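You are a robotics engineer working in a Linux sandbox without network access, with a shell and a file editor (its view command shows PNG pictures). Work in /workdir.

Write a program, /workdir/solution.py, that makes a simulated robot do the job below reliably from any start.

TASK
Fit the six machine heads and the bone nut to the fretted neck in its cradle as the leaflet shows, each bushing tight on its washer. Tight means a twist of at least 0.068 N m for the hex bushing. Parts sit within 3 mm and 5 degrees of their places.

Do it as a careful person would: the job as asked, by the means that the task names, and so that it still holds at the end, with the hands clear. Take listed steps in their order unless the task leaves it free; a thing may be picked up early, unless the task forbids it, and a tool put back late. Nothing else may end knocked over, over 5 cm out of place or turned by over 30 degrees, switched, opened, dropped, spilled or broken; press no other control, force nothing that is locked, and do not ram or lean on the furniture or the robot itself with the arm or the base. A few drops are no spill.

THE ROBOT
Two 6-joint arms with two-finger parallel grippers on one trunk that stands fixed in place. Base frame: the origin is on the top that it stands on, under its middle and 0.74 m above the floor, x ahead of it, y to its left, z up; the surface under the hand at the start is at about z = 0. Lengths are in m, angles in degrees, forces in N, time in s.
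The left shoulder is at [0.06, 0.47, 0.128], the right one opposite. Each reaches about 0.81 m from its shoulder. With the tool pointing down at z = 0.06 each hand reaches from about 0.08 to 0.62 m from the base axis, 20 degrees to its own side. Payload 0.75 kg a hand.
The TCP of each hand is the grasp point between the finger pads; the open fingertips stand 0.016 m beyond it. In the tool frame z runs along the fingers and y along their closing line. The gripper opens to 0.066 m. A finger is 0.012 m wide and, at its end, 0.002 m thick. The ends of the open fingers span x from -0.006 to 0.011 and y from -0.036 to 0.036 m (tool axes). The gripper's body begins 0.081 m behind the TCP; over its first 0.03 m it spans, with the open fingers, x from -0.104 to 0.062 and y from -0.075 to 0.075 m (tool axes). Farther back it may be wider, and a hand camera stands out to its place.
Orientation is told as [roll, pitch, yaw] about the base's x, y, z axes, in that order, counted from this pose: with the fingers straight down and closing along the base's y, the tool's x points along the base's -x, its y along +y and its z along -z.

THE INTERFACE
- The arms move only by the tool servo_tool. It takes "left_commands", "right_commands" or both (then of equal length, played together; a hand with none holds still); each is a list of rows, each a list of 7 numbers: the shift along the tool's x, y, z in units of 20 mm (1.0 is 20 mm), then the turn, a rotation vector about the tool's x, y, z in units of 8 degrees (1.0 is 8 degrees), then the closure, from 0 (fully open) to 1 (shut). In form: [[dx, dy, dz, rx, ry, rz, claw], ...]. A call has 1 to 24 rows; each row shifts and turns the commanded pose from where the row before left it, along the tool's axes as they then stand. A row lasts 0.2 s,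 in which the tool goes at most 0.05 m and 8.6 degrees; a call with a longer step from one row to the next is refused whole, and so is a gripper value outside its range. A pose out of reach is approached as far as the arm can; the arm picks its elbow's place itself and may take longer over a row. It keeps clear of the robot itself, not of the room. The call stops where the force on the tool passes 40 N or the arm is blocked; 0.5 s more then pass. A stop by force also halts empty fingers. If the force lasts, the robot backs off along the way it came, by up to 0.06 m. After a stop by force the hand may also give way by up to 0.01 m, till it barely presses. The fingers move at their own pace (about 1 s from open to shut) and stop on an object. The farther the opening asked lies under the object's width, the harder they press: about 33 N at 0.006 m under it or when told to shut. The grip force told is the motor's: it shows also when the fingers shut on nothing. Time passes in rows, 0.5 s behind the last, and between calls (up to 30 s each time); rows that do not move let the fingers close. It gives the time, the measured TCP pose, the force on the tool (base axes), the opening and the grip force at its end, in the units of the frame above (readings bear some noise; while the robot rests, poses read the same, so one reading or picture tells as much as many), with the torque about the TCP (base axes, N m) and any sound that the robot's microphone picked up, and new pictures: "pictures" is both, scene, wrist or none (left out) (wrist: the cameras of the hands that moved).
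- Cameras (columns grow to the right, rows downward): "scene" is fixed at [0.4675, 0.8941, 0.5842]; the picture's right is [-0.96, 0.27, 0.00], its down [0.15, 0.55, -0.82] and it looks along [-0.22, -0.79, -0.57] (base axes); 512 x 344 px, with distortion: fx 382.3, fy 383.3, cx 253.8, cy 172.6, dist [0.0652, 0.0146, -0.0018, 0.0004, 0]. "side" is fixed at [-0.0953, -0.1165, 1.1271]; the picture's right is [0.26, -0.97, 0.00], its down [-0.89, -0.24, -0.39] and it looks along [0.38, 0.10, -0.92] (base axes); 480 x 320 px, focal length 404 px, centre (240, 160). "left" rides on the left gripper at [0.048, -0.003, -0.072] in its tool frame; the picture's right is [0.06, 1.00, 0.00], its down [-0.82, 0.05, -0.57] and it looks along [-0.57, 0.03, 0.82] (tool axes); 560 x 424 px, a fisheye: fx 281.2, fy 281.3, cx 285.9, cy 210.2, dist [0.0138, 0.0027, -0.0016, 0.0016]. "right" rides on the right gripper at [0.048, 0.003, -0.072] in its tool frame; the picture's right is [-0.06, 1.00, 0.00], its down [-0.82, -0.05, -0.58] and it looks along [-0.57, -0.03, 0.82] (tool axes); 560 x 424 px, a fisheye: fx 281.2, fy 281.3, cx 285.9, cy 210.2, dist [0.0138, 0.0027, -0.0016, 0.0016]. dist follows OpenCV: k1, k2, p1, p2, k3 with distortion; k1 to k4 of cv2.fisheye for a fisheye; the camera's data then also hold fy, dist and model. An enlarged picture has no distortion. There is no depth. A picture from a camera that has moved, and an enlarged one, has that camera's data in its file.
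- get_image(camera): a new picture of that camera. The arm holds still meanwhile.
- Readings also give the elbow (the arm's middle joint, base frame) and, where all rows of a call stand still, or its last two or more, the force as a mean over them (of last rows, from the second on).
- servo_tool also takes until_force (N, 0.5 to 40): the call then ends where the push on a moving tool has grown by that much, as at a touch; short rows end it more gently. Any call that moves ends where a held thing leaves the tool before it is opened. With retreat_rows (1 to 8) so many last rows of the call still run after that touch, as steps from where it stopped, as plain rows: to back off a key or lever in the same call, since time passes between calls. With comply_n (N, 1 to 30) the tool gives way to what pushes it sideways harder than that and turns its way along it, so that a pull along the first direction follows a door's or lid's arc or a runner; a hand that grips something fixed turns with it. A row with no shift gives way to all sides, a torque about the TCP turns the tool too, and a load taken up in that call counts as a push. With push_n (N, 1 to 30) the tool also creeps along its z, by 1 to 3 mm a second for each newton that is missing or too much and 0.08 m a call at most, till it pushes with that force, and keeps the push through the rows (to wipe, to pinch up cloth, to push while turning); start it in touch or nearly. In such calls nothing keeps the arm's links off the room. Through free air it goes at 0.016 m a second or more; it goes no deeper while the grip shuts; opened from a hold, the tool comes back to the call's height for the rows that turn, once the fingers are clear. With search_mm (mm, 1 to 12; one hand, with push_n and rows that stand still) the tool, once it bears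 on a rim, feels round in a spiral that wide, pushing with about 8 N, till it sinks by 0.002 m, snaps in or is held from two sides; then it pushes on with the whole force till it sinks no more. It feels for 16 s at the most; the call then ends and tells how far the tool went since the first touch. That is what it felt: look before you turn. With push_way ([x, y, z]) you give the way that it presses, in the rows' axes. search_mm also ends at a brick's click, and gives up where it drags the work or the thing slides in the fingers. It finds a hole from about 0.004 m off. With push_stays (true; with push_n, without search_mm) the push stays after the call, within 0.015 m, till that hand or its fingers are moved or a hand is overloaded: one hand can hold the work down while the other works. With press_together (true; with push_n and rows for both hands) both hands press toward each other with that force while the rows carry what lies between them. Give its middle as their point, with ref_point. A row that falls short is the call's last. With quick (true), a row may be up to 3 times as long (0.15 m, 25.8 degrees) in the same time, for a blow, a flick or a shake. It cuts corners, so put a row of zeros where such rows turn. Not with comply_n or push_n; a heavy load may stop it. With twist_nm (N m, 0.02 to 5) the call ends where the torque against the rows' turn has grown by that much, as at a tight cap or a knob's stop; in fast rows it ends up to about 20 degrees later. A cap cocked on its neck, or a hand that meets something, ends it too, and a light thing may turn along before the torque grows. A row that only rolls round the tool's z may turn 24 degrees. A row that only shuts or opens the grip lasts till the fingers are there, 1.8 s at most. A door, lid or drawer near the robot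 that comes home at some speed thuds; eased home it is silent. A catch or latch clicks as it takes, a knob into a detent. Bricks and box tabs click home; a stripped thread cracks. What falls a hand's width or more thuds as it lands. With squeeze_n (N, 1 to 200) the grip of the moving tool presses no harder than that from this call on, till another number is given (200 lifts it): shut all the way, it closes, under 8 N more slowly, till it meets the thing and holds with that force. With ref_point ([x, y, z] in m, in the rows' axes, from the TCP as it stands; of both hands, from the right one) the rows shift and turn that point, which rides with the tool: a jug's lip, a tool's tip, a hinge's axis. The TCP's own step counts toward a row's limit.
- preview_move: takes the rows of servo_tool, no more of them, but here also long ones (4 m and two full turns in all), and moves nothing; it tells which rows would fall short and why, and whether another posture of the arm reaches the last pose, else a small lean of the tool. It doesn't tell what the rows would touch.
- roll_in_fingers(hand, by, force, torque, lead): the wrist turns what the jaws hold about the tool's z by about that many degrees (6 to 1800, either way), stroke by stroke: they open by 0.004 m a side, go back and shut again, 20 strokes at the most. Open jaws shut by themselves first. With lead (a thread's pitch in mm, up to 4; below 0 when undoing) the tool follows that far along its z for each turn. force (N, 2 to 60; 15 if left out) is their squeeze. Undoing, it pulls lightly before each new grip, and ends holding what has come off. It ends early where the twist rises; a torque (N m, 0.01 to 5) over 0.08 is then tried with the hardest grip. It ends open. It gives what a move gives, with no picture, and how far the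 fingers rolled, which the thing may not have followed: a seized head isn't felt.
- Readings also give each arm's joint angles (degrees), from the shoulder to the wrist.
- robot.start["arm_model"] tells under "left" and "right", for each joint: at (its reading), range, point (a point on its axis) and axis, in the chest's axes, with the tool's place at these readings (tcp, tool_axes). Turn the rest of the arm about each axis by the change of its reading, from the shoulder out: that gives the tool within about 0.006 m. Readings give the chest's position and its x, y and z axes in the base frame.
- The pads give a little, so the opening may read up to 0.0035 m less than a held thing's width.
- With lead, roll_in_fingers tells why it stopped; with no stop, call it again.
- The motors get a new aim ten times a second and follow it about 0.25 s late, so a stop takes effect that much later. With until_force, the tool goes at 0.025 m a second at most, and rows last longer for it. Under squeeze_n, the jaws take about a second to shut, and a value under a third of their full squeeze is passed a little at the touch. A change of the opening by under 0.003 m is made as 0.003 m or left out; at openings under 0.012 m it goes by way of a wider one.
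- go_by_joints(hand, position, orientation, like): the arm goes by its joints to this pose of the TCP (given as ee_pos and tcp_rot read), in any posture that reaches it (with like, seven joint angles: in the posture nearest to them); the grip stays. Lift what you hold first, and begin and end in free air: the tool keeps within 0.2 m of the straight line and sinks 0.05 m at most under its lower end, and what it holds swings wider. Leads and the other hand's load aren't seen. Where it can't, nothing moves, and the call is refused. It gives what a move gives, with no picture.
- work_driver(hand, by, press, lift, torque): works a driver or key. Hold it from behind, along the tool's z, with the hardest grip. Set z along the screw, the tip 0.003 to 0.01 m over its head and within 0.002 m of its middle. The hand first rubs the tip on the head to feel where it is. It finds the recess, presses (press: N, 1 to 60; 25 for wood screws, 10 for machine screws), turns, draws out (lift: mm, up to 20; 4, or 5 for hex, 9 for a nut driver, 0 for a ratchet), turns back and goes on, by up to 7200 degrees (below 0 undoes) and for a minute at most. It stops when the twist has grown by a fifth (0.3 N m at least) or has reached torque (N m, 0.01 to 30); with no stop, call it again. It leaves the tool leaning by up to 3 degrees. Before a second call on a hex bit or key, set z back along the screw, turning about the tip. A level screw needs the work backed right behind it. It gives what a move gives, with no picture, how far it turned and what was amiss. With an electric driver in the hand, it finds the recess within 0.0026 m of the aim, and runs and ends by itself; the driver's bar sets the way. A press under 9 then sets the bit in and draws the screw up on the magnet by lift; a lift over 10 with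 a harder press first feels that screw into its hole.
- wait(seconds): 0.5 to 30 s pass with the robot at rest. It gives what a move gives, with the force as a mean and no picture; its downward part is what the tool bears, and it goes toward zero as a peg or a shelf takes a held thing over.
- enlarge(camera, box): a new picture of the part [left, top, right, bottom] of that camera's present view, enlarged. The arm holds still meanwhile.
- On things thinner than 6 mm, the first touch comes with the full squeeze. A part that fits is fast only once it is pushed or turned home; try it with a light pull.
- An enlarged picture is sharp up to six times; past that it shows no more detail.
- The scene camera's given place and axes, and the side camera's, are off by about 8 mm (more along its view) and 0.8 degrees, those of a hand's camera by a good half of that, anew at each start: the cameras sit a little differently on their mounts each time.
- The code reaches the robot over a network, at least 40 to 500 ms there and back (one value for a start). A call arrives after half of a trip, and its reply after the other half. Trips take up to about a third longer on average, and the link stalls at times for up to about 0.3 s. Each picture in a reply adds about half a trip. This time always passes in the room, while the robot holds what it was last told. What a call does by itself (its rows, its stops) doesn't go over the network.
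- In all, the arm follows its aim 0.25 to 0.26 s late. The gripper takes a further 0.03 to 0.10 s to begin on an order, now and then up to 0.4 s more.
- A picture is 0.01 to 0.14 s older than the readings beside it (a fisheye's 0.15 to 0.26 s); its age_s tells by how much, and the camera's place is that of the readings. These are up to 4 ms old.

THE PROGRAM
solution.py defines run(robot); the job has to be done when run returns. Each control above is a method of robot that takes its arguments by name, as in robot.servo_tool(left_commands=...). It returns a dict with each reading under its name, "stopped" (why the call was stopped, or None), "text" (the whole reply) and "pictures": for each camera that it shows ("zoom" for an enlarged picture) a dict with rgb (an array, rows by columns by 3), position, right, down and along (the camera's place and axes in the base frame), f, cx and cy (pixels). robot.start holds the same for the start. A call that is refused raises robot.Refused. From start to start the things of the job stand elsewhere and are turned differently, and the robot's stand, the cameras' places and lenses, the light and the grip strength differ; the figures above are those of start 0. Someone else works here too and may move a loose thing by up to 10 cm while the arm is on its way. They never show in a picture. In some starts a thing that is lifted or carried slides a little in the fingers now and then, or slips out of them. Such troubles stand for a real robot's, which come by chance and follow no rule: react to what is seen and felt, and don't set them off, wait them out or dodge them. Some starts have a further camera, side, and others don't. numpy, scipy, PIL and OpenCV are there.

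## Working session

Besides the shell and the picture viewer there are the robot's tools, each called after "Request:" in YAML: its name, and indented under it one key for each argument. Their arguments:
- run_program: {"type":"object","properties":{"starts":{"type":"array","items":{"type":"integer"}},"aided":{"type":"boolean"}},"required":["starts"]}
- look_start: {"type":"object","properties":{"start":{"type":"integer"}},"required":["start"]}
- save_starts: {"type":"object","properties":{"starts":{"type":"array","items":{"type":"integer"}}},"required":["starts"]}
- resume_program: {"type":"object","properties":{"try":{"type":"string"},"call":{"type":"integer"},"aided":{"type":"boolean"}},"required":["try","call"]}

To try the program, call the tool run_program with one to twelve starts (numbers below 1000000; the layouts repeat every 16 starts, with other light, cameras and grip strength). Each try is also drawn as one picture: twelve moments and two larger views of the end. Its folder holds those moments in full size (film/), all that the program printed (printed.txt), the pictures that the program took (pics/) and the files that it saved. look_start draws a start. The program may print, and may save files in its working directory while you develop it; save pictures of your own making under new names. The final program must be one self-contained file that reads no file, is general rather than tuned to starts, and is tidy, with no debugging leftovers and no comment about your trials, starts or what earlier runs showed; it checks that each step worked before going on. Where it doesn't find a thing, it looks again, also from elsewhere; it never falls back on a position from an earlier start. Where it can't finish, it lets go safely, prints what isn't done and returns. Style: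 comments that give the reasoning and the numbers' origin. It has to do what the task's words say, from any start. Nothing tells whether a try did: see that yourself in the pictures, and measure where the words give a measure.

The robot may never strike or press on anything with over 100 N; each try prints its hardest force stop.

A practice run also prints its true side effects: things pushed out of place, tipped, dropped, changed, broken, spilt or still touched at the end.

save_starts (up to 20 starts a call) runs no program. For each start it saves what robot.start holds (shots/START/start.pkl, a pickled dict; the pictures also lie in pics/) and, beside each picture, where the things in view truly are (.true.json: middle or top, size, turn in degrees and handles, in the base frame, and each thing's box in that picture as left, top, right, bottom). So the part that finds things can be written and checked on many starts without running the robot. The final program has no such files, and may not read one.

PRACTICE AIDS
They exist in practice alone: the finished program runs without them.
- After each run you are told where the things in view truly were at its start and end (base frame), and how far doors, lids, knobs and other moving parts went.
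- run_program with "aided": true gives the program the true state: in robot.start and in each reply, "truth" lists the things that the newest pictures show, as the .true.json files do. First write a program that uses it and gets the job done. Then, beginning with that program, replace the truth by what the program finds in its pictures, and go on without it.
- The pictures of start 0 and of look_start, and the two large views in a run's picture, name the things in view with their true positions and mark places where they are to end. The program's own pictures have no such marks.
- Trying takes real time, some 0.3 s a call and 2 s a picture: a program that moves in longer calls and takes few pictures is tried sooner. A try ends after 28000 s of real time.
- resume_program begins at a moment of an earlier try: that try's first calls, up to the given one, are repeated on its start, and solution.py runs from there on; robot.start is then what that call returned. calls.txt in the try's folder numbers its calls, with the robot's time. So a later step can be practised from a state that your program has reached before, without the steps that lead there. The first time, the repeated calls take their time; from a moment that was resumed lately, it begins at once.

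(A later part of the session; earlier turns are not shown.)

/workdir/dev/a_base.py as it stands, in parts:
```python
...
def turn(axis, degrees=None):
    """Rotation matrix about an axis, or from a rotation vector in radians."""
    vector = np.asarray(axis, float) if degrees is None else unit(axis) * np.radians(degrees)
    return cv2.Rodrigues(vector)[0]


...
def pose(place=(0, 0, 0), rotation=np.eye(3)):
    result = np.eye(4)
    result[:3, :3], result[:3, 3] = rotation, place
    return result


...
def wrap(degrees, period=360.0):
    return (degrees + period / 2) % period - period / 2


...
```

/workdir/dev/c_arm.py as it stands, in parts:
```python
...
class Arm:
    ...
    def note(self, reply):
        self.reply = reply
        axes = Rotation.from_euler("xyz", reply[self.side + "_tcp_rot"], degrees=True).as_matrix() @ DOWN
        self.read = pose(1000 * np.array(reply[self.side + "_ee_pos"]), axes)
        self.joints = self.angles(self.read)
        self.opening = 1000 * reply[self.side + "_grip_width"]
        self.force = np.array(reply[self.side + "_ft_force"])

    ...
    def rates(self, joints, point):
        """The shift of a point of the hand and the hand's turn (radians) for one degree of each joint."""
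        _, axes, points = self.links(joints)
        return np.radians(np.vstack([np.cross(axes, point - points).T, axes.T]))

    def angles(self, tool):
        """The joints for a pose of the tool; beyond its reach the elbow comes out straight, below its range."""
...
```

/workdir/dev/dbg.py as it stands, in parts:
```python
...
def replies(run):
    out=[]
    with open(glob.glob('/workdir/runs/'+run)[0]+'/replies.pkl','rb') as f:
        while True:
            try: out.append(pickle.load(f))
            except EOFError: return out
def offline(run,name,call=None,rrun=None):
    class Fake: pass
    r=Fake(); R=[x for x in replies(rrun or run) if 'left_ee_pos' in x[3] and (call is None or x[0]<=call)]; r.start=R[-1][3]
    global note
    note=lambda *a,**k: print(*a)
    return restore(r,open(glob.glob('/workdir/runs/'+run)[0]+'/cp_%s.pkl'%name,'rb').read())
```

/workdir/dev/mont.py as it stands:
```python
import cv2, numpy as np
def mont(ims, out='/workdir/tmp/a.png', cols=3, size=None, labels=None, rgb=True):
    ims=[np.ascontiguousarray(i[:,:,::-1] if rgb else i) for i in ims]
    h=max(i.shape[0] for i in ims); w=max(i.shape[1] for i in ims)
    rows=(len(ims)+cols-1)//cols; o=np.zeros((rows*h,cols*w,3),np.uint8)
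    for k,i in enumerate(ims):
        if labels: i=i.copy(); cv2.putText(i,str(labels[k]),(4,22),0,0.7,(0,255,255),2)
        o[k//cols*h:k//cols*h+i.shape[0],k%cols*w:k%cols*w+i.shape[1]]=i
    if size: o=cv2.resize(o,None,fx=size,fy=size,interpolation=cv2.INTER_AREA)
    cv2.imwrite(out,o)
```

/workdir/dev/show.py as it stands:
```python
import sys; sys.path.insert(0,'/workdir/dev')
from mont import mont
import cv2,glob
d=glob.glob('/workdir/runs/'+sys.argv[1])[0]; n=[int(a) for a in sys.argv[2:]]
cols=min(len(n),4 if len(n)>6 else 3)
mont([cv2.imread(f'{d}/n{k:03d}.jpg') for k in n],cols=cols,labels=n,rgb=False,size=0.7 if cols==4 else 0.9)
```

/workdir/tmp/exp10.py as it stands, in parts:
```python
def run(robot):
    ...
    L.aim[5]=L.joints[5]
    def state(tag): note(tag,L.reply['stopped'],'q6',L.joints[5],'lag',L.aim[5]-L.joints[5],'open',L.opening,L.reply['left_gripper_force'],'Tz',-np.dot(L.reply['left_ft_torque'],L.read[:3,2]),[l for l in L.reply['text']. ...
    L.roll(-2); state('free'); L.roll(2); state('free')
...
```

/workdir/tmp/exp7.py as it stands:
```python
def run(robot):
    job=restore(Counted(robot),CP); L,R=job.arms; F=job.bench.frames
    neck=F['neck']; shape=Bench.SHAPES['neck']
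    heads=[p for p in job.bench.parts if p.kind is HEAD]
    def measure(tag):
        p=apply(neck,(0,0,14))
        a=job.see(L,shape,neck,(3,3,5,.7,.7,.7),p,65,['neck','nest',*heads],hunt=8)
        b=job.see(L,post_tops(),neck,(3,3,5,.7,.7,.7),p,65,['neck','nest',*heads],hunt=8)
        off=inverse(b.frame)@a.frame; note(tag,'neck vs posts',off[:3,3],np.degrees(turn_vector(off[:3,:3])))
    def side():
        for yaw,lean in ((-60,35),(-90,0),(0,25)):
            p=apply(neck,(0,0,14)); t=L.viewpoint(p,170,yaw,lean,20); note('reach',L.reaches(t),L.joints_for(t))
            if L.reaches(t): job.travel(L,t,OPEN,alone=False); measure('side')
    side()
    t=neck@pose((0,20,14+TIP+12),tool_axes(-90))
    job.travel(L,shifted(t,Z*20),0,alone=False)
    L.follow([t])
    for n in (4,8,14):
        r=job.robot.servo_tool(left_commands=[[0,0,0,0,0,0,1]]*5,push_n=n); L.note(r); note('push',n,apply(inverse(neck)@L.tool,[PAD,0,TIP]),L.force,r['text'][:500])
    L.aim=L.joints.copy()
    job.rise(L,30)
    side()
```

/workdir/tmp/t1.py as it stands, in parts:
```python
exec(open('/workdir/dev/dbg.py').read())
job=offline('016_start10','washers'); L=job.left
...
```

```bash
cd /workdir; grep -v '\] see \|descend\|in hand\|gripped' runs/020_start13/log.txt | cut -c1-220 | head -150
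```

```text
[18 382] neck off [135.38 -99.49  -9.55] [ 1.74  0.86 -0.8 ] [  1.9   1.2 -10.9]
[20 384] neck off [ 136.93 -101.48   46.04] [ 0.99  1.   -1.19] [ 1.3  0.6 -9.3]
[22 388] neck off [ 9.58  5.61 53.54] [ 0.58 -0.75 -1.18] [ 5.9  7.9 -4.5]
[24 389] neck off [-0.88  2.37 47.32] [ 0.29  0.33 -0.31] [ 5.5  6.2 -6. ]
[26 390] neck off [ 2.22  0.49 43.88] [ 0.67  0.04 -0.41] [ 0.9  0.  -2. ]
[30 393] neck off [ 0.   -0.68 31.8 ] [-0.07  0.63 -0.13] [-1.  -2.1 -3.3]
[32 394] neck off [ 1.65 -0.09 31.69] [ 0.04  0.05 -0.17] [ 0.   1.6 -3. ]
[34 395] neck off [ 2.54  0.43 28.4 ] [ 0.48 -0.36 -0.23] [ 1.5  1.3 -1.3]
[36 396] neck off [ 2.4   0.2  20.01] [ 0.43 -0.31 -0.25] [ 1.   0.7 -1.9]
[38 397] neck off [ 3.02  0.59 11.43] [ 0.47 -0.18 -0.31] [ 1.4  0.8 -2. ]
[40 398] neck off [3.23 0.97 6.62] [ 0.65 -0.37 -0.33] [ 0.8 -0.6 -1.1]
[52 414] pressed [ 1.86 -3.2  -5.87] [ 1.1 -1.9  9.1]
[57 418] SEATED neck [-0.26  0.16 -0.81] [ 0.01 -0.32  0.11] from nest [-2.33  1.23 -0.54]
[57 418] CHECKPOINT neck
[57 418] plan washer [457.12 186.52  15.75] cost 0.02 direct 0.02 left grip 110
[78 441] sink [ 0.5 -0.2 11.9 -0.  -2.1] [ 1.2 -1.2 12.   0.   0. ] [ 1.1 -0.9 11.9 -0.6  1.7] [-0.5 -0.2 10.4 -0.   2.4] [-0.9  1.1  8.8 -0.  -1.1] [-0.9  0.8  5.5  0.   0.6] [-0.7  0.5  2.7  0.3  0.1] [ 0.1 -0.9 -0.1  
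[82 443] ON POST washer 0.80 [ 0.38 -1.81 13.54] [-0.85 -1.54 -5.79] #22
[82 443] plan washer [457.02 220.52  15.75] cost 0.02 direct 0.02 left grip 110
[105 467] sink
[125 484] sink [ 0.9 -0.1 10.6  2.9  2.4] [ 0.4 -0.5 10.3  2.8  0.8] [ 0.3  0.1  6.1  2.2 -0.5] [-0.2  0.3  5.   3.3  0.9] [-0.6 -0.1  1.   2.8 -0.2] [-0.5 -0.3  0.7  3.   0.3]
[129 486] ON POST washer 0.76 [ 0.02 -0.57 13.06] [-0.33 -0.96 -1.17] #29
[129 486] plan washer [456.93 254.52  15.74] cost 0.02 direct 0.02 left grip 110
[155 512] sink [ 0.   0.6  9.9 -1.   0. ] [ 0.9  0.1  7.1 -0.6 -1.2] [ 0.6  0.3  3.9 -0.  -0.6] [ 0.2  0.2  2.4 -0.   0.1] [-0.4  0.2  0.  -0.7  0.5]
[159 515] ON POST washer 0.78 [ 0.09  0.   13.92] [-1.   -0.59  4.35] #34
[159 515] plan washer [456.83 288.52  15.73] cost 0.02 direct 0.02 left grip 110
[181 538] sink
[188 544] sink
[198 552] sink
[210 562] sink [ 0.4  0.8  8.6 -6.2  1.5]
[222 571] sink [ 0.3 -0.6 11.  -1.3  0.7] [ 0.4 -1.  10.  -2.7  2.3] [-0.1 -0.6  6.  -1.   1. ] [-0.3 -0.1  5.3 -3.4  3.1]
[223 573] MISHAP a washer does not go into its place
[242 590] sink [-0.   0.  11.4 -0.  -0.1] [ 0.4 -0.4 10.7 -1.4  0.4] [ 0.1 -0.3  8.3 -0.8  1.9] [-0.  -0.   3.2 -0.  -1.6] [ 0.1  0.   2.8 -0.4  1.1] [-0.2  0.2  0.6 -0.6  1.2]
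[246 593] ON POST washer 0.79 [ 0.34  0.24 14.05] [ 1.23 -1.06 -0.52] #49
[246 593] plan washer [456.74 322.52  15.73] cost 0.02 direct 0.02 left grip 110
[263 611] sink
[270 617] sink
[286 630] sink [ 0.2  0.4 10.6 -1.9  0.6] [ 0.5 -0.2 10.2 -4.4  0.3]
[299 640] sink [-0.7  0.9  9.7 -3.8  1.4]
[309 648] sink [-0.2  0.5  9.4 -2.   1.2] [ 0.   0.1  8.4 -3.5  1.5]
[310 650] MISHAP a washer does not go into its place
[325 666] sink [ 0.9 -0.9  8.4 -0.  -1.1] [ 1.  -1.1  8.2 -0.   2.8] [ 0.7 -0.7  6.  -0.   2.6] [-0.8 -0.2  3.  -0.   1.6] [-0.8  0.1  0.1  0.   1. ]
[329 669] ON POST washer 0.84 [-1.17 -0.11 14.17] [-0.01  1.02  6.63] #64
[329 669] plan washer [456.64 356.52  15.72] cost 0.02 direct 0.02 left grip 40
[350 696] sink [-0.7 -0.2 12.2  0.6 -0.5] [-0.5 -0.7 13.3 -3.  -0.8] [-0.5 -0.8 11.5 -3.7  1.4]
[366 708] sink [ 0.1 -0.8 11.6 -0.  -2.8] [ 0.1 -0.7 10.6 -1.5 -1.1] [ 0.5 -1.3  9.8 -2.9  0.8] [ 0.7  0.2  7.2 -4.1  3.2]
[377 717] sink [-0.3  0.4  9.8 -3.1  0.3]
[395 732] sink [-0.4 -0.5 11.5 -1.5  1.5] [-0.1  0.5  9.6 -2.3  0.8] [ 0.1  0.6  7.3 -2.6  1. ] [ 0.3  0.1  5.  -3.8  2.9]
[406 740] sink [ 0.5 -0.1 10.  -3.7  0.1]
[407 742] MISHAP a washer does not go into its place
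[422 757] sink [-0.8  0.6  8.1 -1.4  1.5] [-0.6  0.3  6.1 -2.7  1.7] [-0.8  0.8  2.1 -1.3  0. ] [-0.9  0.8  0.5 -2.2  0.5]
[426 759] ON POST washer 0.77 [-0.79  0.4  12.62] [-0.85  1.68  1.46] #79
[426 759] CHECKPOINT washers
[426 759] plan bushing [354.7  345.48   4.74] cost 2.02 direct 2.02 left grip 281
[452 796] sink [-0.3 -0.4 11.8 -0.1 -1.5] [ 0.5 -0.7 11.9 -0.2  0.3] [ 1.1 -0.4 11.4 -0.4  3. ] [-0.   0.8  8.  -0.2  1.4] [ 0.   0.9  5.4 -0.6  1. ] [-0.   0.6  3.8 -1.5  2. ] [ 0.4  0.2  2.1 -2.   3.1] [ 0.2  0.1 -2.4 
[456 799] ON POST bushing 0.84 [ 0.3   0.19 20.75] [  0.22  -0.72 -12.15] #84
[460 807] ON POST bushing 0.93 [-0.07 -0.08 22.11] [  0.53  -0.87 -12.36] #86
[469 815] ON POST bushing 0.85 [-0.16 -0.68 22.26] [ 0.57  0.04 45.56] #88
[472 823] stroke 286.83 9.30 0.04 [ 0.9  0.7 -0.2] [0.82 0.05 0.96]
[476 827] ON POST bushing 0.87 [ 1.09 -0.78 20.5 ] [ 0.46  0.54 -0.13] #90
[479 833] stroke 299.71 9.50 -0.00 [ 2.1 -5.4  2.9] [0.84 0.72 0.03]
[483 838] ON POST bushing 0.38 [ 0.44 -0.51 18.22] [-2.32 -3.35 35.59] #92
[483 838] MISHAP a bushing does not show on its post
[487 844] ON POST bushing 0.91 [-0.48  0.05 21.73] [ 0.54 -0.73  2.27] #94
[493 850] ON POST bushing 0.87 [ 0.13 -0.42 20.45] [-0.09 -0.09  0.02] #96
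[499 858] STOPPED servo_tool stopped in row 3 (left hand): the held thing left the tool; the commanded pose is now the measured one
[499 858] stroke 66.90 0.00 0.01 [ 1.4 -3.7  1.2] [-2.38 -3.37  4.27]
[503 860] ON POST bushing 0.82 [ 0.63 -1.21 19.91] [-0.37 -1.1   3.33] #98
[507 867] stroke 295.38 9.30 -0.01 [-3.5  8.3  0.2] [ 0.39 -0.44 -0.31]
[511 871] ON POST bushing 0.82 [-0.18  0.26 19.16] [-0.05 -0.03 -0.35] #100
[517 880] stroke 309.59 9.30 -0.01 [ 0.  -2.2 -0.1] [0.89 0.08 0.16]
[521 885] ON POST bushing 0.84 [-0.05 -0.37 19.48] [1.62 0.63 0.77] #102
[527 894] stroke 291.43 9.50 -0.00 [-0.7  0.7  0.7] [ 0.66 -0.53  0.87]
[531 898] ON POST bushing 0.93 [-0.04  0.11 17.4 ] [-0.05 -0.22 -0.  ] #104
[534 906] stroke 309.11 9.50 -0.02 [-1.   3.1  0. ] [ 0.67 -0.31 -0.5 ]
[538 910] ON POST bushing 0.51 [ 0.29 -0.05 15.33] [-0.88 -1.77 55.31] #106
[538 910] MISHAP a bushing does not show on its post
[542 916] ON POST bushing 0.89 [ 0.06  0.34 16.87] [-0.24 -0.53 61.31] #108
[553 926] ON POST bushing 0.89 [ 0.06 -0.2  17.27] [-0.04 -0.13  0.15] #110
[559 935] stroke 300.99 9.30 -0.02 [-0.3  1.7  1.5] [0.56 0.08 0.83]
[563 939] ON POST bushing 0.57 [-0.73 -0.38 15.24] [ 2.13 -5.1  59.23] #112
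[563 939] MISHAP a bushing does not show on its post
[567 945] ON POST bushing 0.89 [ 0.29  0.07 16.51] [-0.28 -1.14  1.36] #114
[575 953] ON POST bushing 0.99 [ 0.16  0.12 15.85] [-0.06 -0.42 59.92] #116
[581 960] STOPPED servo_tool stopped in row 4 (left hand): the torque grew by the amount asked; the commanded pose is now the measured one
[581 960] stroke 59.18 9.30 -0.03 [-0.6  0.1 -2.4] [4.3  0.62 1.01]
[585 962] ON POST bushing 0.94 [-0.14  0.18 15.69] [ 0.77 -0.34  1.39] #118
[599 974] twists [0.08 0.06 0.05 0.1  0.1  0.12 0.13 0.14 0.24] [ 0.  -2.2  0.6]
[603 976] ON POST bushing 0.87 [ 0.06 -0.1  15.54] [ 0.24 -1.22 36.  ] #120
[603 976] plan bushing [390.44 144.18   4.7 ] cost 3.43 direct 3.43 left grip 614
[636 1016] sink [-0.6  0.2 10.  -1.4  0.7] [ 0.1 -0.1  7.8 -0.6  2.2] [ 0.4 -0.3  4.6 -0.3  1.9] [-0.1 -0.4  3.4 -1.6  2.2] [ 0.1  0.   1.  -2.   2.1] [ 0.2 -0.1 -0.6 -2.   3.2]
[640 1018] ON POST bushing 0.97 [-0.01  0.02 21.48] [  0.14   0.26 -18.04] #125
[643 1024] ON POST bushing 0.93 [-0.27  0.46 22.59] [ 0.84 -0.05 42.28] #127
[656 1035] ON POST bushing 0.92 [-0.27 -0.02 22.34] [  0.64   0.84 -19.58] #129
[662 1042] STOPPED servo_tool stopped in row 2 (left hand): the held thing left the tool; the commanded pose is now the measured one
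[662 1042] stroke 29.95 0.00 0.00 [ 1.5 -2.3  1.9] [-3.42 -3.64  5.44]
[666 1044] ON POST bushing 0.84 [-0.09 -0.29 21.99] [ 0.46  0.63 41.93] #131
[672 1053] stroke 309.07 9.30 0.00 [ 0.7 -2.9  2.3] [ 0.05  0.93 -1.3 ]
[676 1057] ON POST bushing 0.92 [-0.41  0.33 22.82] [-0.73  0.36 61.68] #133
[682 1065] STOPPED servo_tool stopped in row 3 (left hand): the held thing left the tool; the commanded pose is now the measured one
[682 1065] stroke 64.04 0.00 -0.02 [ 2.1 -3.2  0.9] [-2.43 -3.91  6.38]
[686 1067] ON POST bushing 0.89 [-0.51  0.05 21.5 ] [ 0.4  -0.07  3.77] #135
[690 1074] stroke 295.52 9.60 0.06 [ 1.7 -1.2  2.7] [-0.13  1.09 -0.15]
[694 1078] ON POST bushing 0.91 [-0.16  0.02 20.4 ] [0.22 0.61 3.01] #137
[700 1087] stroke 304.45 9.30 -0.02 [ 5.4 -8.5  0. ] [ 0.58 -0.09  0.64]
[704 1091] ON POST bushing 0.87 [-0.02  0.06 19.82] [0.37 0.13 5.29] #139
[710 1100] stroke 296.64 9.30 -0.01 [-1.   2.3  0. ] [0.64 0.26 1.45]
[714 1104] ON POST bushing 0.86 [ 0.43  0.16 18.99] [0.46 0.56 4.02] #141
[719 1112] stroke 304.39 9.30 0.01 [ 0.   0.1 -4.2] [-0.02  0.2   2.7 ]
[723 1116] ON POST bushing 0.94 [-0.17  0.16 16.82] [-0.62  0.78  2.99] #143
[729 1127] stroke 296.36 9.50 0.01 [-3.9  5.9  0.4] [ 0.98 -0.38 -1.3 ]
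[733 1131] ON POST bushing 0.59 [-0.65  0.32 14.03] [2.12 1.27 4.79] #145
[733 1131] MISHAP a bushing does not show on its post
[737 1138] ON POST bushing 0.83 [-0.1   0.63 17.83] [ 0.3  -0.46 65.99] #147
[749 1148] ON POST bushing 0.93 [-0.05  0.4  17.48] [0.26 0.23 3.65] #149
[755 1157] stroke 301.69 9.30 0.01 [  6.3 -11.2   4.2] [ 0.34  0.34 -0.07]
[759 1161] ON POST bushing 0.87 [ 0.1  -0.34 16.48] [ 0.46 -0.15  3.36] #151
[765 1168] STOPPED servo_tool stopped in row 5 (left hand): the torque grew by the amount asked; the commanded pose is now the measured one
[765 1168] stroke 101.08 9.80 0.01 [ 1.9 -4.1  2.2] [-0.88  1.54 -0.07]
[769 1171] ON POST bushing 0.98 [ 0.05  0.09 16.18] [ 0.77 -0.31 29.54] #153
[783 1183] twists [0.12 0.13 0.17 0.14 0.14 0.12 0.15 0.16 0.18] [ 3.6 -6.8  4.3]
[787 1185] ON POST bushing 0.85 [-0.13  0.16 14.71] [ 0.39 -0.76 57.11] #155
[787 1185] plan bushing [539.32 186.15   6.11] cost 4.04 direct inf left grip 291
[809 1217] plan bushing [329.08 330.06   5.44] cost 1.51 direct 1.51 left grip 613
[834 1252] sink [-0.4  0.6  9.1  0.   2.7] [-0.1  0.3  5.5  0.  -0.1] [0.2 0.3 4.7 0.  1.6] [-0.1  1.4  1.3 -0.2  1.3] [-0.5  0.6 -1.  -0.3  2.4]
[838 1255] ON POST bushing 0.89 [-0.4   0.08 23.01] [ -0.42  -0.29 -14.81] #162
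[841 1261] ON POST bushing 0.90 [-0.12  0.74 22.21] [  0.1   -0.09 -14.91] #164
[848 1268] ON POST bushing 0.86 [-0.35 -0.24 21.96] [-0.23 -0.34 43.23] #166
[854 1276] stroke 282.73 9.30 0.02 [-0.3  1.4  0.1] [ 0.64 -0.12  0.94]
[858 1280] ON POST bushing 0.87 [-0.57 -0.17 21.47] [0.28 0.02 0.28] #168
[862 1287] stroke 299.52 9.60 -0.02 [0.9 0.4 0.1] [ 0.51  0.58 -0.53]
[866 1291] ON POST bushing 0.84 [-0.25 -0.39 20.56] [ 0.05 -0.3   0.72] #170
[869 1297] stroke 300.34 9.30 -0.00 [-0.5 -1.   1.4] [ 1.14 -0.78  1.04]
[873 1302] ON POST bushing 0.84 [ 0.16 -0.64 18.85] [ 0.28 -0.46  3.58] #172
[879 1310] stroke 299.39 9.60 0.02 [ 2.1 -5.5  0.6] [-0.01  0.89  0.55]
[883 1314] ON POST bushing 0.81 [ 0.01 -0.27 18.19] [ 0.13 -0.5   2.61] #174
[889 1323] stroke 301.32 9.50 0.03 [-1.6  4.   1. ] [-0.14  1.33 -0.54]
[893 1328] ON POST bushing 0.85 [ 0.   -0.34 17.78] [-0.01 -0.25  0.77] #176
[899 1337] stroke 301.31 9.50 -0.00 [-2.6  2.8  0.5] [ 1.2  -0.17 -0.13]
[903 1341] ON POST bushing 0.91 [-0.06 -0.24 17.2 ] [ 0.01 -0.13 62.06] #178
[909 1351] stroke 298.83 9.50 -0.00 [ 2.8 -5.6 -0.3] [ 1.05 -0.44  1.3 ]
[913 1356] ON POST bushing 0.88 [ 0.22 -0.49 15.67] [ 0.3  -0.52  2.13] #180
[919 1365] stroke 302.86 10.30 0.06 [-1.4  2.4  0.5] [ 0.97 -1.04  0.17]
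[923 1369] ON POST bushing 0.86 [ 0.35 -0.92 16.1 ] [ 0.66 -0.41 16.3 ] #182
[926 1375] STOPPED servo_tool stopped in row 7 (left hand): the held thing left the tool; the commanded pose is now the measured one
[926 1375] stroke 152.53 0.00 0.00 [-1.5  3.6 -0.8] [-0.2   9.1  -0.09]
[930 1378] ON POST bushing 0.97 [ 0.47 -0.46 15.45] [ 0.8  -0.54 15.47] #184
[946 1392] twists [ 0.09  0.05  0.05  0.05 -0.06 -0.    0.09  0.13  0.17  0.14  0.19] [-1.5  3.3  6.6]
[950 1395] ON POST bushing 0.88 [ 0.22 -0.35 15.84] [-0.1  -0.95  8.08] #186
[950 1395] plan bushing [273.1  179.74   5.15] cost 4.01 direct inf left grip 285
[968 1422] plan bushing [328.56 331.03   5.17] cost 1.52 direct 1.52 left grip 613
```

```bash
cd /workdir; grep -v '\] see \|descend\|in hand\|gripped' runs/020_start13/log.txt | cut -c1-200 | tail -12; python3 dev/show.py 020_start13 88 91 92 106 112 133 145 184
```

```text
[1205 1696] lookout #235
[1207 1699] lookout #236
[1209 1703] lookout #237
[1212 1709] lookout #238
[1215 1716] lookout #239
[1217 1718] lookout #240
[1219 1721] lookout #241
[1221 1724] lookout #242
[1221 1724] plan bushing [679.14 312.37   5.09] cost 4.05 direct inf left grip 621
[1247 1759] STOPPED servo_tool stopped in row 1 (left hand): the force on the tool passed its limit at 40 N (the readings are from after the stop); the commanded pose is now the measured one
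[1247 1759] MISHAP a move was stopped: stopped in row 1 (left hand): the force on the tool passed its limit at 40 N (the readings are from after the stop); the commanded pose is now the measured one
[1248 1760] FAILED a move was stopped: stopped in row 1 (left hand): the force on the tool passed its limit at 40 N (the readings are from after the stop); the commanded pose is now the measured one
```

View /workdir/tmp/a.png

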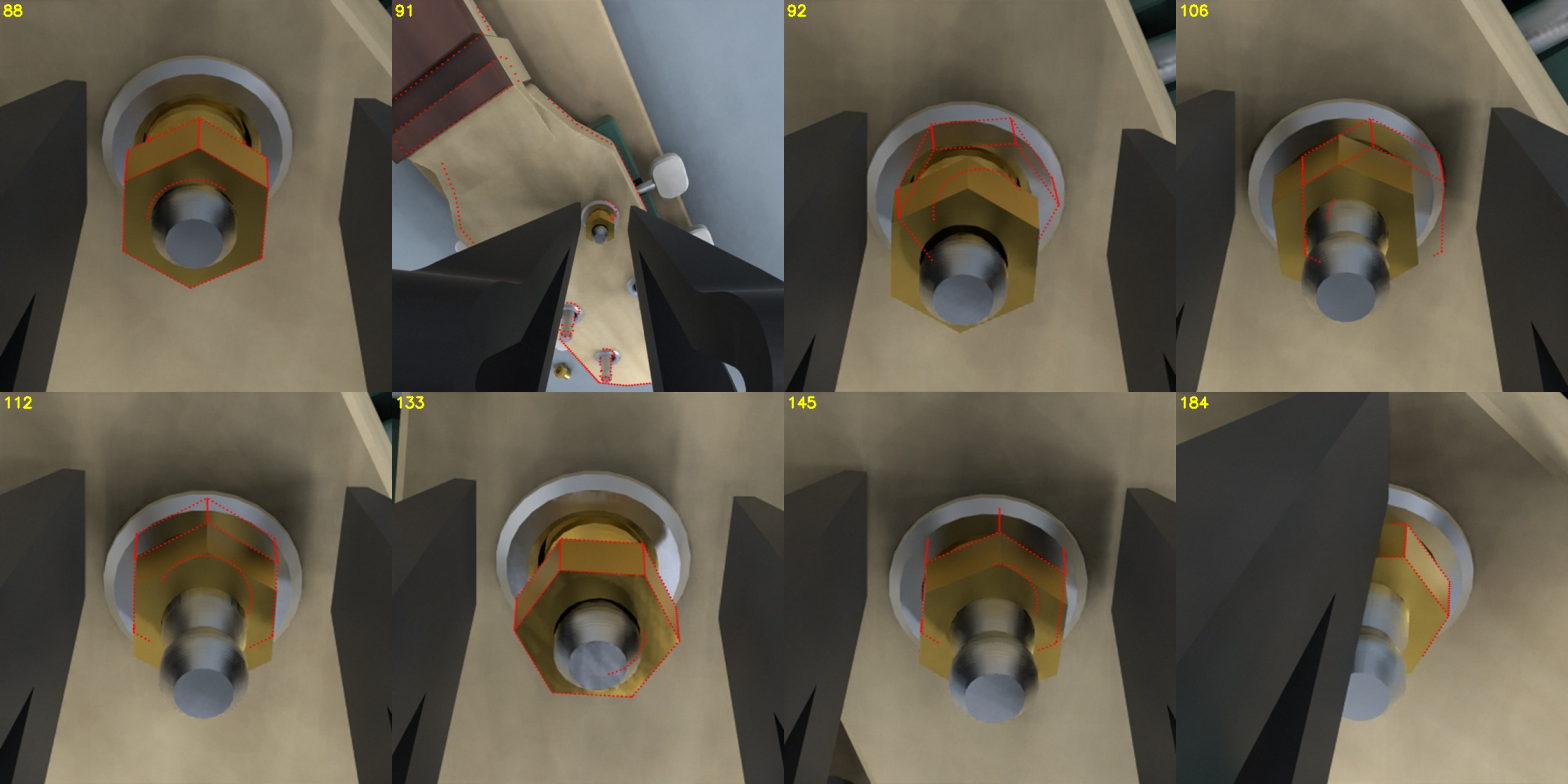

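```bash
cd /workdir; cat > tmp/lag.py <<'E'
exec(open('/workdir/dev/dbg.py').read())
job=offline('020_start13','neck'); L=job.left
R=[r for r in replies('020_start13') if r[1]=='servo_tool']
cmd=None; D=[]; prev=None
for n,name,k,r,aims in R:
    if 'left_commands' not in k: continue
    L.note(r); q=L.joints
    rows=np.array(k['left_commands'])
    if r['stopped'] or 'push_n' in k:
        cmd=L.read.copy() if r['stopped'] else None; prev=None; tag=n; continue
    if cmd is None: continue
    for row in rows: cmd=cmd@pose(row[:3]*20,turn(np.radians(row[3:6]*8)))
    J=L.rates(q,L.read[:3,3]); J=np.degrees(J); J[:3]/=1000
    tau=-J.T@np.r_[r['left_ft_force'],r['left_ft_torque']]
    a=L.angles(cmd)
    if prev is not None: D.append((n,tag,q,wrap(a-q),tau,q-prev[0],a-prev[1],aims[0][0],L.opening,len(rows)))
    prev=(q,a)
pickle.dump(D,open('tmp/lag.pkl','wb'))
print(len(D))
tags=np.array([d[1] for d in D]); lag=np.array([d[3] for d in D]); tau=np.array([d[4] for d in D]); q=np.array([d[2] for d in D])
for t in np.unique(tags):
    m=tags==t
    if m.sum()<12: continue
    out=[]
    for j in range(6):
        c=np.polyfit(lag[m,j],tau[m,j],1); out.append('%.2f/%+.2f(%.2f)'%(c[0],-c[1]/c[0],np.std(np.polyval(c,lag[m,j])-tau[m,j])/c[0]))
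    print(t,m.sum(),*out)
E
python3 tmp/lag.py
```

```text
584
499 60 1.12/+0.05(0.26) 0.78/+0.01(1.17) 2.43/+0.17(0.67) 0.83/-0.08(0.19) 2.52/-0.19(0.44) 0.07/+0.42(0.47)
581 66 1.62/-0.11(0.25) 0.84/+0.02(1.01) 1.43/-0.01(0.95) -0.09/-0.18(-2.29) 1.10/-0.01(0.92) 0.08/-0.03(0.54)
662 14 -0.09/+0.33(-3.56) 1.12/-0.32(0.73) -1.07/+0.55(-1.53) 0.71/-0.16(0.16) 4.12/-0.10(0.21) -0.02/+0.73(-1.17)
682 63 0.41/+0.06(0.68) 0.45/-0.02(2.31) 2.36/-0.03(0.72) 0.61/-0.00(0.19) 1.21/+0.05(0.99) 0.02/-0.22(0.97)
765 128 0.76/-0.15(0.47) 1.04/+0.00(1.01) 3.08/-0.07(0.41) -0.10/+0.39(-1.85) 0.24/+0.56(3.69) 0.06/-0.29(0.64)
926 134 0.95/-0.10(0.41) 0.80/-0.10(1.25) 2.41/+0.08(0.51) -0.13/+0.25(-1.73) 0.70/+0.46(1.36) 0.06/-0.08(0.64)
1093 80 0.87/-0.00(0.52) 1.76/+0.01(0.54) 2.29/+0.07(0.41) 0.03/-1.11(9.98) 0.35/+1.81(1.79) 0.07/-0.10(0.64)
1190 39 -0.14/-0.92(-2.33) 1.30/-0.43(1.55) 1.73/+0.10(1.17) 0.05/+0.86(2.85) 1.68/+0.48(1.13) 0.03/-0.13(0.91)
```

```bash
cd /workdir; cat > tmp/lag2.py <<'E'
import pickle,numpy as np
np.set_printoptions(precision=2, suppress=True, linewidth=220)
D=pickle.load(open('tmp/lag.pkl','rb'))
for d in [d for d in D if 787<=d[0]<=850]:
    n,tag,q,lag,tau,dq,da,aim,op,nr=d
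    print(n,nr,'q',q[:3].round(0),'da',da[:3],'dq',dq[:3],'lag',lag[:5],'bel',(aim-q)[:3],'tau',tau[:3].round(1))
E
python3 tmp/lag2.py
```

```text
788 18 q [-28.  34.  78.] da [33.42 -2.54 19.25] dq [33.2  -4.49 19.02] lag [ 0.21  0.49  0.17  0.65 -0.26] bel [-33.21   3.03 -19.45] tau [0.3 0.9 0.2]
790 3 q [-28.  36.  78.] da [-0.13  1.31  0.34] dq [-0.03  1.33  0.11] lag [ 0.11  0.47  0.41  1.4  -0.45] bel [ 0.18 -0.71  0.32] tau [0.5 1.8 1.1]
791 1 q [-28.  36.  78.] da [-0.18  0.29 -0.  ] dq [-0.    0.23  0.24] lag [-0.06  0.54  0.16  0.91 -0.13] bel [0.03 0.37 0.42] tau [-0.3  1.5  0.9]
792 1 q [-28.  36.  78.] da [-0.16  0.29 -0.55] dq [-0.11  0.35 -0.11] lag [-0.11  0.48 -0.28  0.89  0.12] bel [-0.04  0.32  0.53] tau [ 0.1  0.6 -0. ]
793 1 q [-28.  37.  78.] da [-0.08  0.15  0.03] dq [-0.03  0.36 -0.01] lag [-0.17  0.27 -0.25  0.86  0.16] bel [-0.18  0.24 -0.03] tau [-0.1 -0.2 -2.5]
794 1 q [-28.  37.  78.] da [-0.07 -0.77  0.5 ] dq [ 0.02 -0.02  0.04] lag [-0.25 -0.48  0.22  0.95  0.15] bel [-0.27  0.41 -0.03] tau [-0.5  0.5  1.8]
795 1 q [-28.  37.  78.] da [-0.06 -0.13  0.03] dq [-0.03  0.01 -0.04] lag [-0.28 -0.62  0.29  0.85  0.05] bel [-0.31 -0.36  0.5 ] tau [-0.1  0.3  1.8]
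796 1 q [-28.  36.  78.] da [-0.05 -0.11 -0.  ] dq [ 0.02 -0.13  0.28] lag [-0.35 -0.6  -0.    0.93  0.29] bel [-0.38 -0.36  0.24] tau [-0.2  1.8  4. ]
797 1 q [-28.  36.  78.] da [-0.06 -0.07 -0.51] dq [-0.19 -0.03 -0.01] lag [-0.23 -0.63 -0.51  0.83  0.27] bel [-0.25 -0.44  0.25] tau [ 0.  -1.6 -0.2]
798 1 q [-28.  36.  78.] da [ 0.22 -0.04 -0.1 ] dq [ 0.06 -0.02 -0.01] lag [-0.07 -0.65 -0.6   1.01  0.29] bel [-0.36 -0.49 -0.26] tau [ 0.1 -0.9  0.2]
799 1 q [-28.  36.  78.] da [ 0.07 -0.03 -0.07] dq [ 0.04 -0.01 -0.02] lag [-0.04 -0.67 -0.65  1.02  0.25] bel [-0.18 -0.52 -0.33] tau [-0. -1. -0.]
800 1 q [-28.  36.  78.] da [0. 0. 0.] dq [ 0.02 -0.   -0.01] lag [-0.06 -0.67 -0.64  1.04  0.24] bel [-0.13 -0.54 -0.39] tau [ 0.2 -0.3 -0.2]
801 4 q [-28.  35.  77.] da [ 0.24 -2.09 -1.6 ] dq [ 0.11 -1.66 -1.11] lag [ 0.06 -1.1  -1.13  0.9   0.67] bel [-0.25  1.12  0.71] tau [ 0.4 -2.2 -1.2]
802 15 q [-38.  -2. 133.] da [-10.6  -34.89  56.77] dq [-10.04 -36.87  55.55] lag [-0.49  0.88  0.08  0.89  0.43] bel [ 10.08  35.9  -56.45] tau [-0.   1.1  1.1]
804 3 q [-43.   1. 137.] da [-4.65  2.52  4.4 ] dq [-4.73  2.87  4.02] lag [-0.41  0.53  0.46  0.85  0.22] bel [ 4.58 -2.25 -3.59] tau [-0.1  1.   1.1]
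805 1 q [-43.   1. 137.] da [-0.01  0.32  0.  ] dq [ 0.01 -0.03  0.52] lag [-0.42  0.87 -0.06  0.17  0.83] bel [-0.16  0.65 -0.09] tau [0.2 0.7 1. ]
806 1 q [-43.   1. 137.] da [-0.03  0.63 -0.62] dq [ 0.    0.53 -0.05] lag [-0.45  0.97 -0.63  0.22  0.86] bel [-0.17  0.43 -0.04] tau [-0.4  0.1 -1.1]
807 1 q [-43.   2. 137.] da [-0.01  0.6  -0.26] dq [-0.07  0.53 -0.24] lag [-0.39  1.03 -0.65  0.46  0.79] bel [-0.13  0.53 -0.42] tau [-0.4 -0.5 -2.1]
808 1 q [-43.   2. 137.] da [0. 0. 0.] dq [-0.19  0.19 -0.06] lag [-0.2   0.84 -0.59  0.37  0.54] bel [ 0.05  0.93 -0.63] tau [-0.8  0.  -1.6]
809 4 q [-43.  -2. 135.] da [-0.27 -5.69 -1.43] dq [-0.01 -4.3  -1.75] lag [-0.46 -0.55 -0.27  0.58  0.5 ] bel [0.06 5.23 1.12] tau [-0.2 -1.7 -1.4]
810 24 q [-17.  14. 115.] da [ 26.65  17.07 -20.95] dq [ 26.13  16.   -20.53] lag [ 0.05  0.52 -0.69  0.59  0.36] bel [-26.28 -16.62  20.25] tau [ 0.2 -0.  -1.6]
811 4 q [-14.  16. 112.] da [ 3.33  2.13 -2.62] dq [ 3.44  2.25 -2.7 ] lag [-0.06  0.39 -0.61  0.76  0.27] bel [-29.72 -18.87  22.95] tau [ 0.7 -0.5 -2.5]
813 3 q [-11.  22. 109.] da [ 3.13  6.65 -2.73] dq [ 2.81  6.54 -2.63] lag [ 0.26  0.5  -0.71  0.59  0.19] bel [-2.66 -5.92  2.2 ] tau [ 0.3 -0.3 -2. ]
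814 1 q [-11.  23. 109.] da [ 0.13  0.59 -0.27] dq [ 0.06  0.47 -0.15] lag [ 0.32  0.62 -0.83  0.62  0.25] bel [ 0.09  0.15 -0.28] tau [ 0.6 -0.3 -2.2]
815 1 q [-11.  24. 109.] da [ 0.09  0.64 -0.26] dq [ 0.14  0.72 -0.24] lag [ 0.27  0.53 -0.86  0.76  0.24] bel [ 0.07  0.02 -0.31] tau [ 0.6 -0.2 -2. ]
816 1 q [-11.  24. 109.] da [ 0.05  0.43 -0.16] dq [ 0.03  0.46 -0.32] lag [ 0.28  0.5  -0.7   0.76  0.12] bel [ 0.11  0.2  -0.26] tau [ 0.6 -0.2 -2.1]
817 1 q [-10.  24. 108.] da [0.02 0.13 0.02] dq [ 0.15  0.38 -0.35] lag [ 0.16  0.25 -0.33  0.81 -0.19] bel [ 0.01  0.25 -0.06] tau [ 0.6 -0.4 -2.1]
818 1 q [-10.  24. 108.] da [-0.2  -0.    0.57] dq [ 0.   -0.   -0.01] lag [-0.05  0.25  0.25  0.78 -0.2 ] bel [ 0.03  0.38 -0.04] tau [0.1 0.7 0.5]
819 1 q [-10.  24. 109.] da [-0.07 -0.    0.14] dq [ 0.04 -0.07  0.25] lag [-0.16  0.31  0.13  0.83 -0.13] bel [-0.22  0.44  0.28] tau [0.1 1.2 1.8]
820 1 q [-10.  24. 109.] da [0. 0. 0.] dq [0.02 0.01 0.01] lag [-0.18  0.3   0.12  0.79 -0.14] bel [-0.31  0.43  0.41] tau [-0.1  1.  -0.1]
821 4 q [-10.  21. 108.] da [ 0.08 -4.16 -1.71] dq [-0.   -2.93 -1.14] lag [-0.09 -0.93 -0.45  0.77 -0.1 ] bel [-0.31  3.36  1.55] tau [ 0.1 -1.1 -0.2]
822 24 q [-36.  14. 110.] da [-26.33  -6.82   3.3 ] dq [-25.86  -7.08   2.34] lag [-0.57 -0.67  0.51 -0.06 -0.76] bel [25.71  6.46 -2.51] tau [-1.2 -1.1  1.7]
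823 9 q [-45.  15. 113.] da [-8.67  1.95  2.73] dq [-9.26  0.31  3.29] lag [ 0.03  0.97 -0.05  0.11  0.04] bel [34.98  6.15 -5.79] tau [-0.6  1.1  1. ]
826 3 q [-46.  15. 114.] da [0.04 0.44 0.74] dq [-0.03  0.66  0.4 ] lag [ 0.09  0.74  0.29 -0.02  0.37] bel [-0.12 -0.04  0.03] tau [0.  1.2 1.1]
827 1 q [-45.  16. 114.] da [0.25 0.19 0.09] dq [0.09 0.32 0.07] lag [0.26 0.62 0.31 0.11 0.3 ] bel [-0.17  0.08  0.69] tau [-0.1  1.3  0.9]
828 1 q [-45.  16. 114.] da [0.06 0.11 0.02] dq [0.03 0.03 0.03] lag [0.29 0.7  0.3  0.15 0.3 ] bel [0.06 0.25 0.75] tau [-0.1  1.4  0.9]
829 1 q [-45.  16. 114.] da [0.04 0.09 0.01] dq [0.13 0.1  0.04] lag [0.2  0.68 0.26 0.25 0.13] bel [-0.01  0.25  0.73] tau [0.1 1.2 1.4]
830 1 q [-45.  16. 114.] da [-0.01  0.4  -0.55] dq [ 0.01  0.4  -0.03] lag [ 0.19  0.68 -0.25  0.21  0.13] bel [ 0.02 -0.06  0.77] tau [ 0.7  1.  -0.8]
831 1 q [-45.  17. 114.] da [-0.01  0.43 -0.17] dq [-0.03  0.51 -0.04] lag [ 0.21  0.6  -0.38  0.39  0.32] bel [ 0.05 -0.18  0.27] tau [ 1.  -0.4 -2.4]
832 1 q [-45.  17. 114.] da [-0.02  0.4  -0.13] dq [ 0.01  0.16 -0.13] lag [ 0.17  0.84 -0.38  0.25  0.27] bel [0.02 0.1  0.23] tau [ 0.9  0.4 -1.2]
833 1 q [-45.  17. 114.] da [-0.03  0.38 -0.1 ] dq [ 0.24  0.53 -0.  ] lag [-0.1   0.7  -0.48  0.39 -0.18] bel [-0.23 -0.03  0.11] tau [ 0.8  0.3 -1.7]
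834 1 q [-45.  18. 113.] da [-0.22  0.37 -0.21] dq [-0.09  0.44 -0.16] lag [-0.22  0.64 -0.53  0.54 -0.2 ] bel [-0.18 -0.08  0.17] tau [ 1.   0.6 -1.5]
835 1 q [-45.  18. 113.] da [0. 0. 0.] dq [-0.01  0.1  -0.07] lag [-0.21  0.53 -0.47  0.57 -0.18] bel [-0.38  0.19  0.02] tau [ 0.8  0.3 -1.5]
836 4 q [-45.  15. 111.] da [ 0.23 -3.84 -1.72] dq [ 0.03 -2.5  -1.78] lag [-0.01 -0.8  -0.41  0.61  0.12] bel [-0.41  2.7   1.81] tau [ 0.5 -2.5 -1.6]
839 24 q [-63.  26.  80.] da [-17.86  12.08 -30.92] dq [-17.74  10.39 -31.65] lag [-0.13  0.89  0.32  0.03 -0.4 ] bel [ 17.56 -11.01  31.71] tau [0.7 0.6 0.1]
842 3 q [-63.  26.  81.] da [-0.08  0.31  1.78] dq [-0.02  0.49  1.53] lag [-0.19  0.71  0.57 -0.24 -0.52] bel [-0.13  0.13 -1.1 ] tau [-0.1  1.1  0.7]
843 1 q [-63.  26.  82.] da [-0.15  0.18  0.06] dq [-0.09  0.    0.46] lag [-0.25  0.89  0.17 -0.22 -0.16] bel [-0.13  0.44  0.22] tau [-0.1  1.8  1.4]
844 1 q [-63.  27.  82.] da [-0.07  0.32 -0.57] dq [-0.17  0.54 -0.04] lag [-0.15  0.67 -0.36 -0.26 -0.16] bel [-0.1   0.08  0.32] tau [ 0.1 -0.9 -2.6]
845 1 q [-63.  27.  82.] da [ 0.2   0.11 -0.16] dq [-0.02  0.11 -0.2 ] lag [ 0.08  0.68 -0.33 -0.27 -0.15] bel [-0.15  0.29 -0.05] tau [-0.5 -0.7 -2.9]
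846 5 q [-63.  27.  81.] da [0. 0. 0.] dq [ 0.13  0.16 -0.37] lag [-0.05  0.52  0.04  0.03 -0.26] bel [-0.08  0.24  0.16] tau [ 0.1  0.7 -0.2]
849 1 q [-63.  27.  81.] da [-0.01 -0.03  0.58] dq [ 0.   -0.01  0.03] lag [-0.06  0.5   0.59  0.02 -0.23] bel [-0.08  0.25  0.13] tau [0.3 0.8 0.1]
850 1 q [-63.  27.  82.] da [-0.01 -0.03  0.14] dq [-0.02 -0.05  0.38] lag [-0.05  0.51  0.35  0.01 -0.13] bel [-0.07  0.27  0.33] tau [0.2 0.6 1.1]
```

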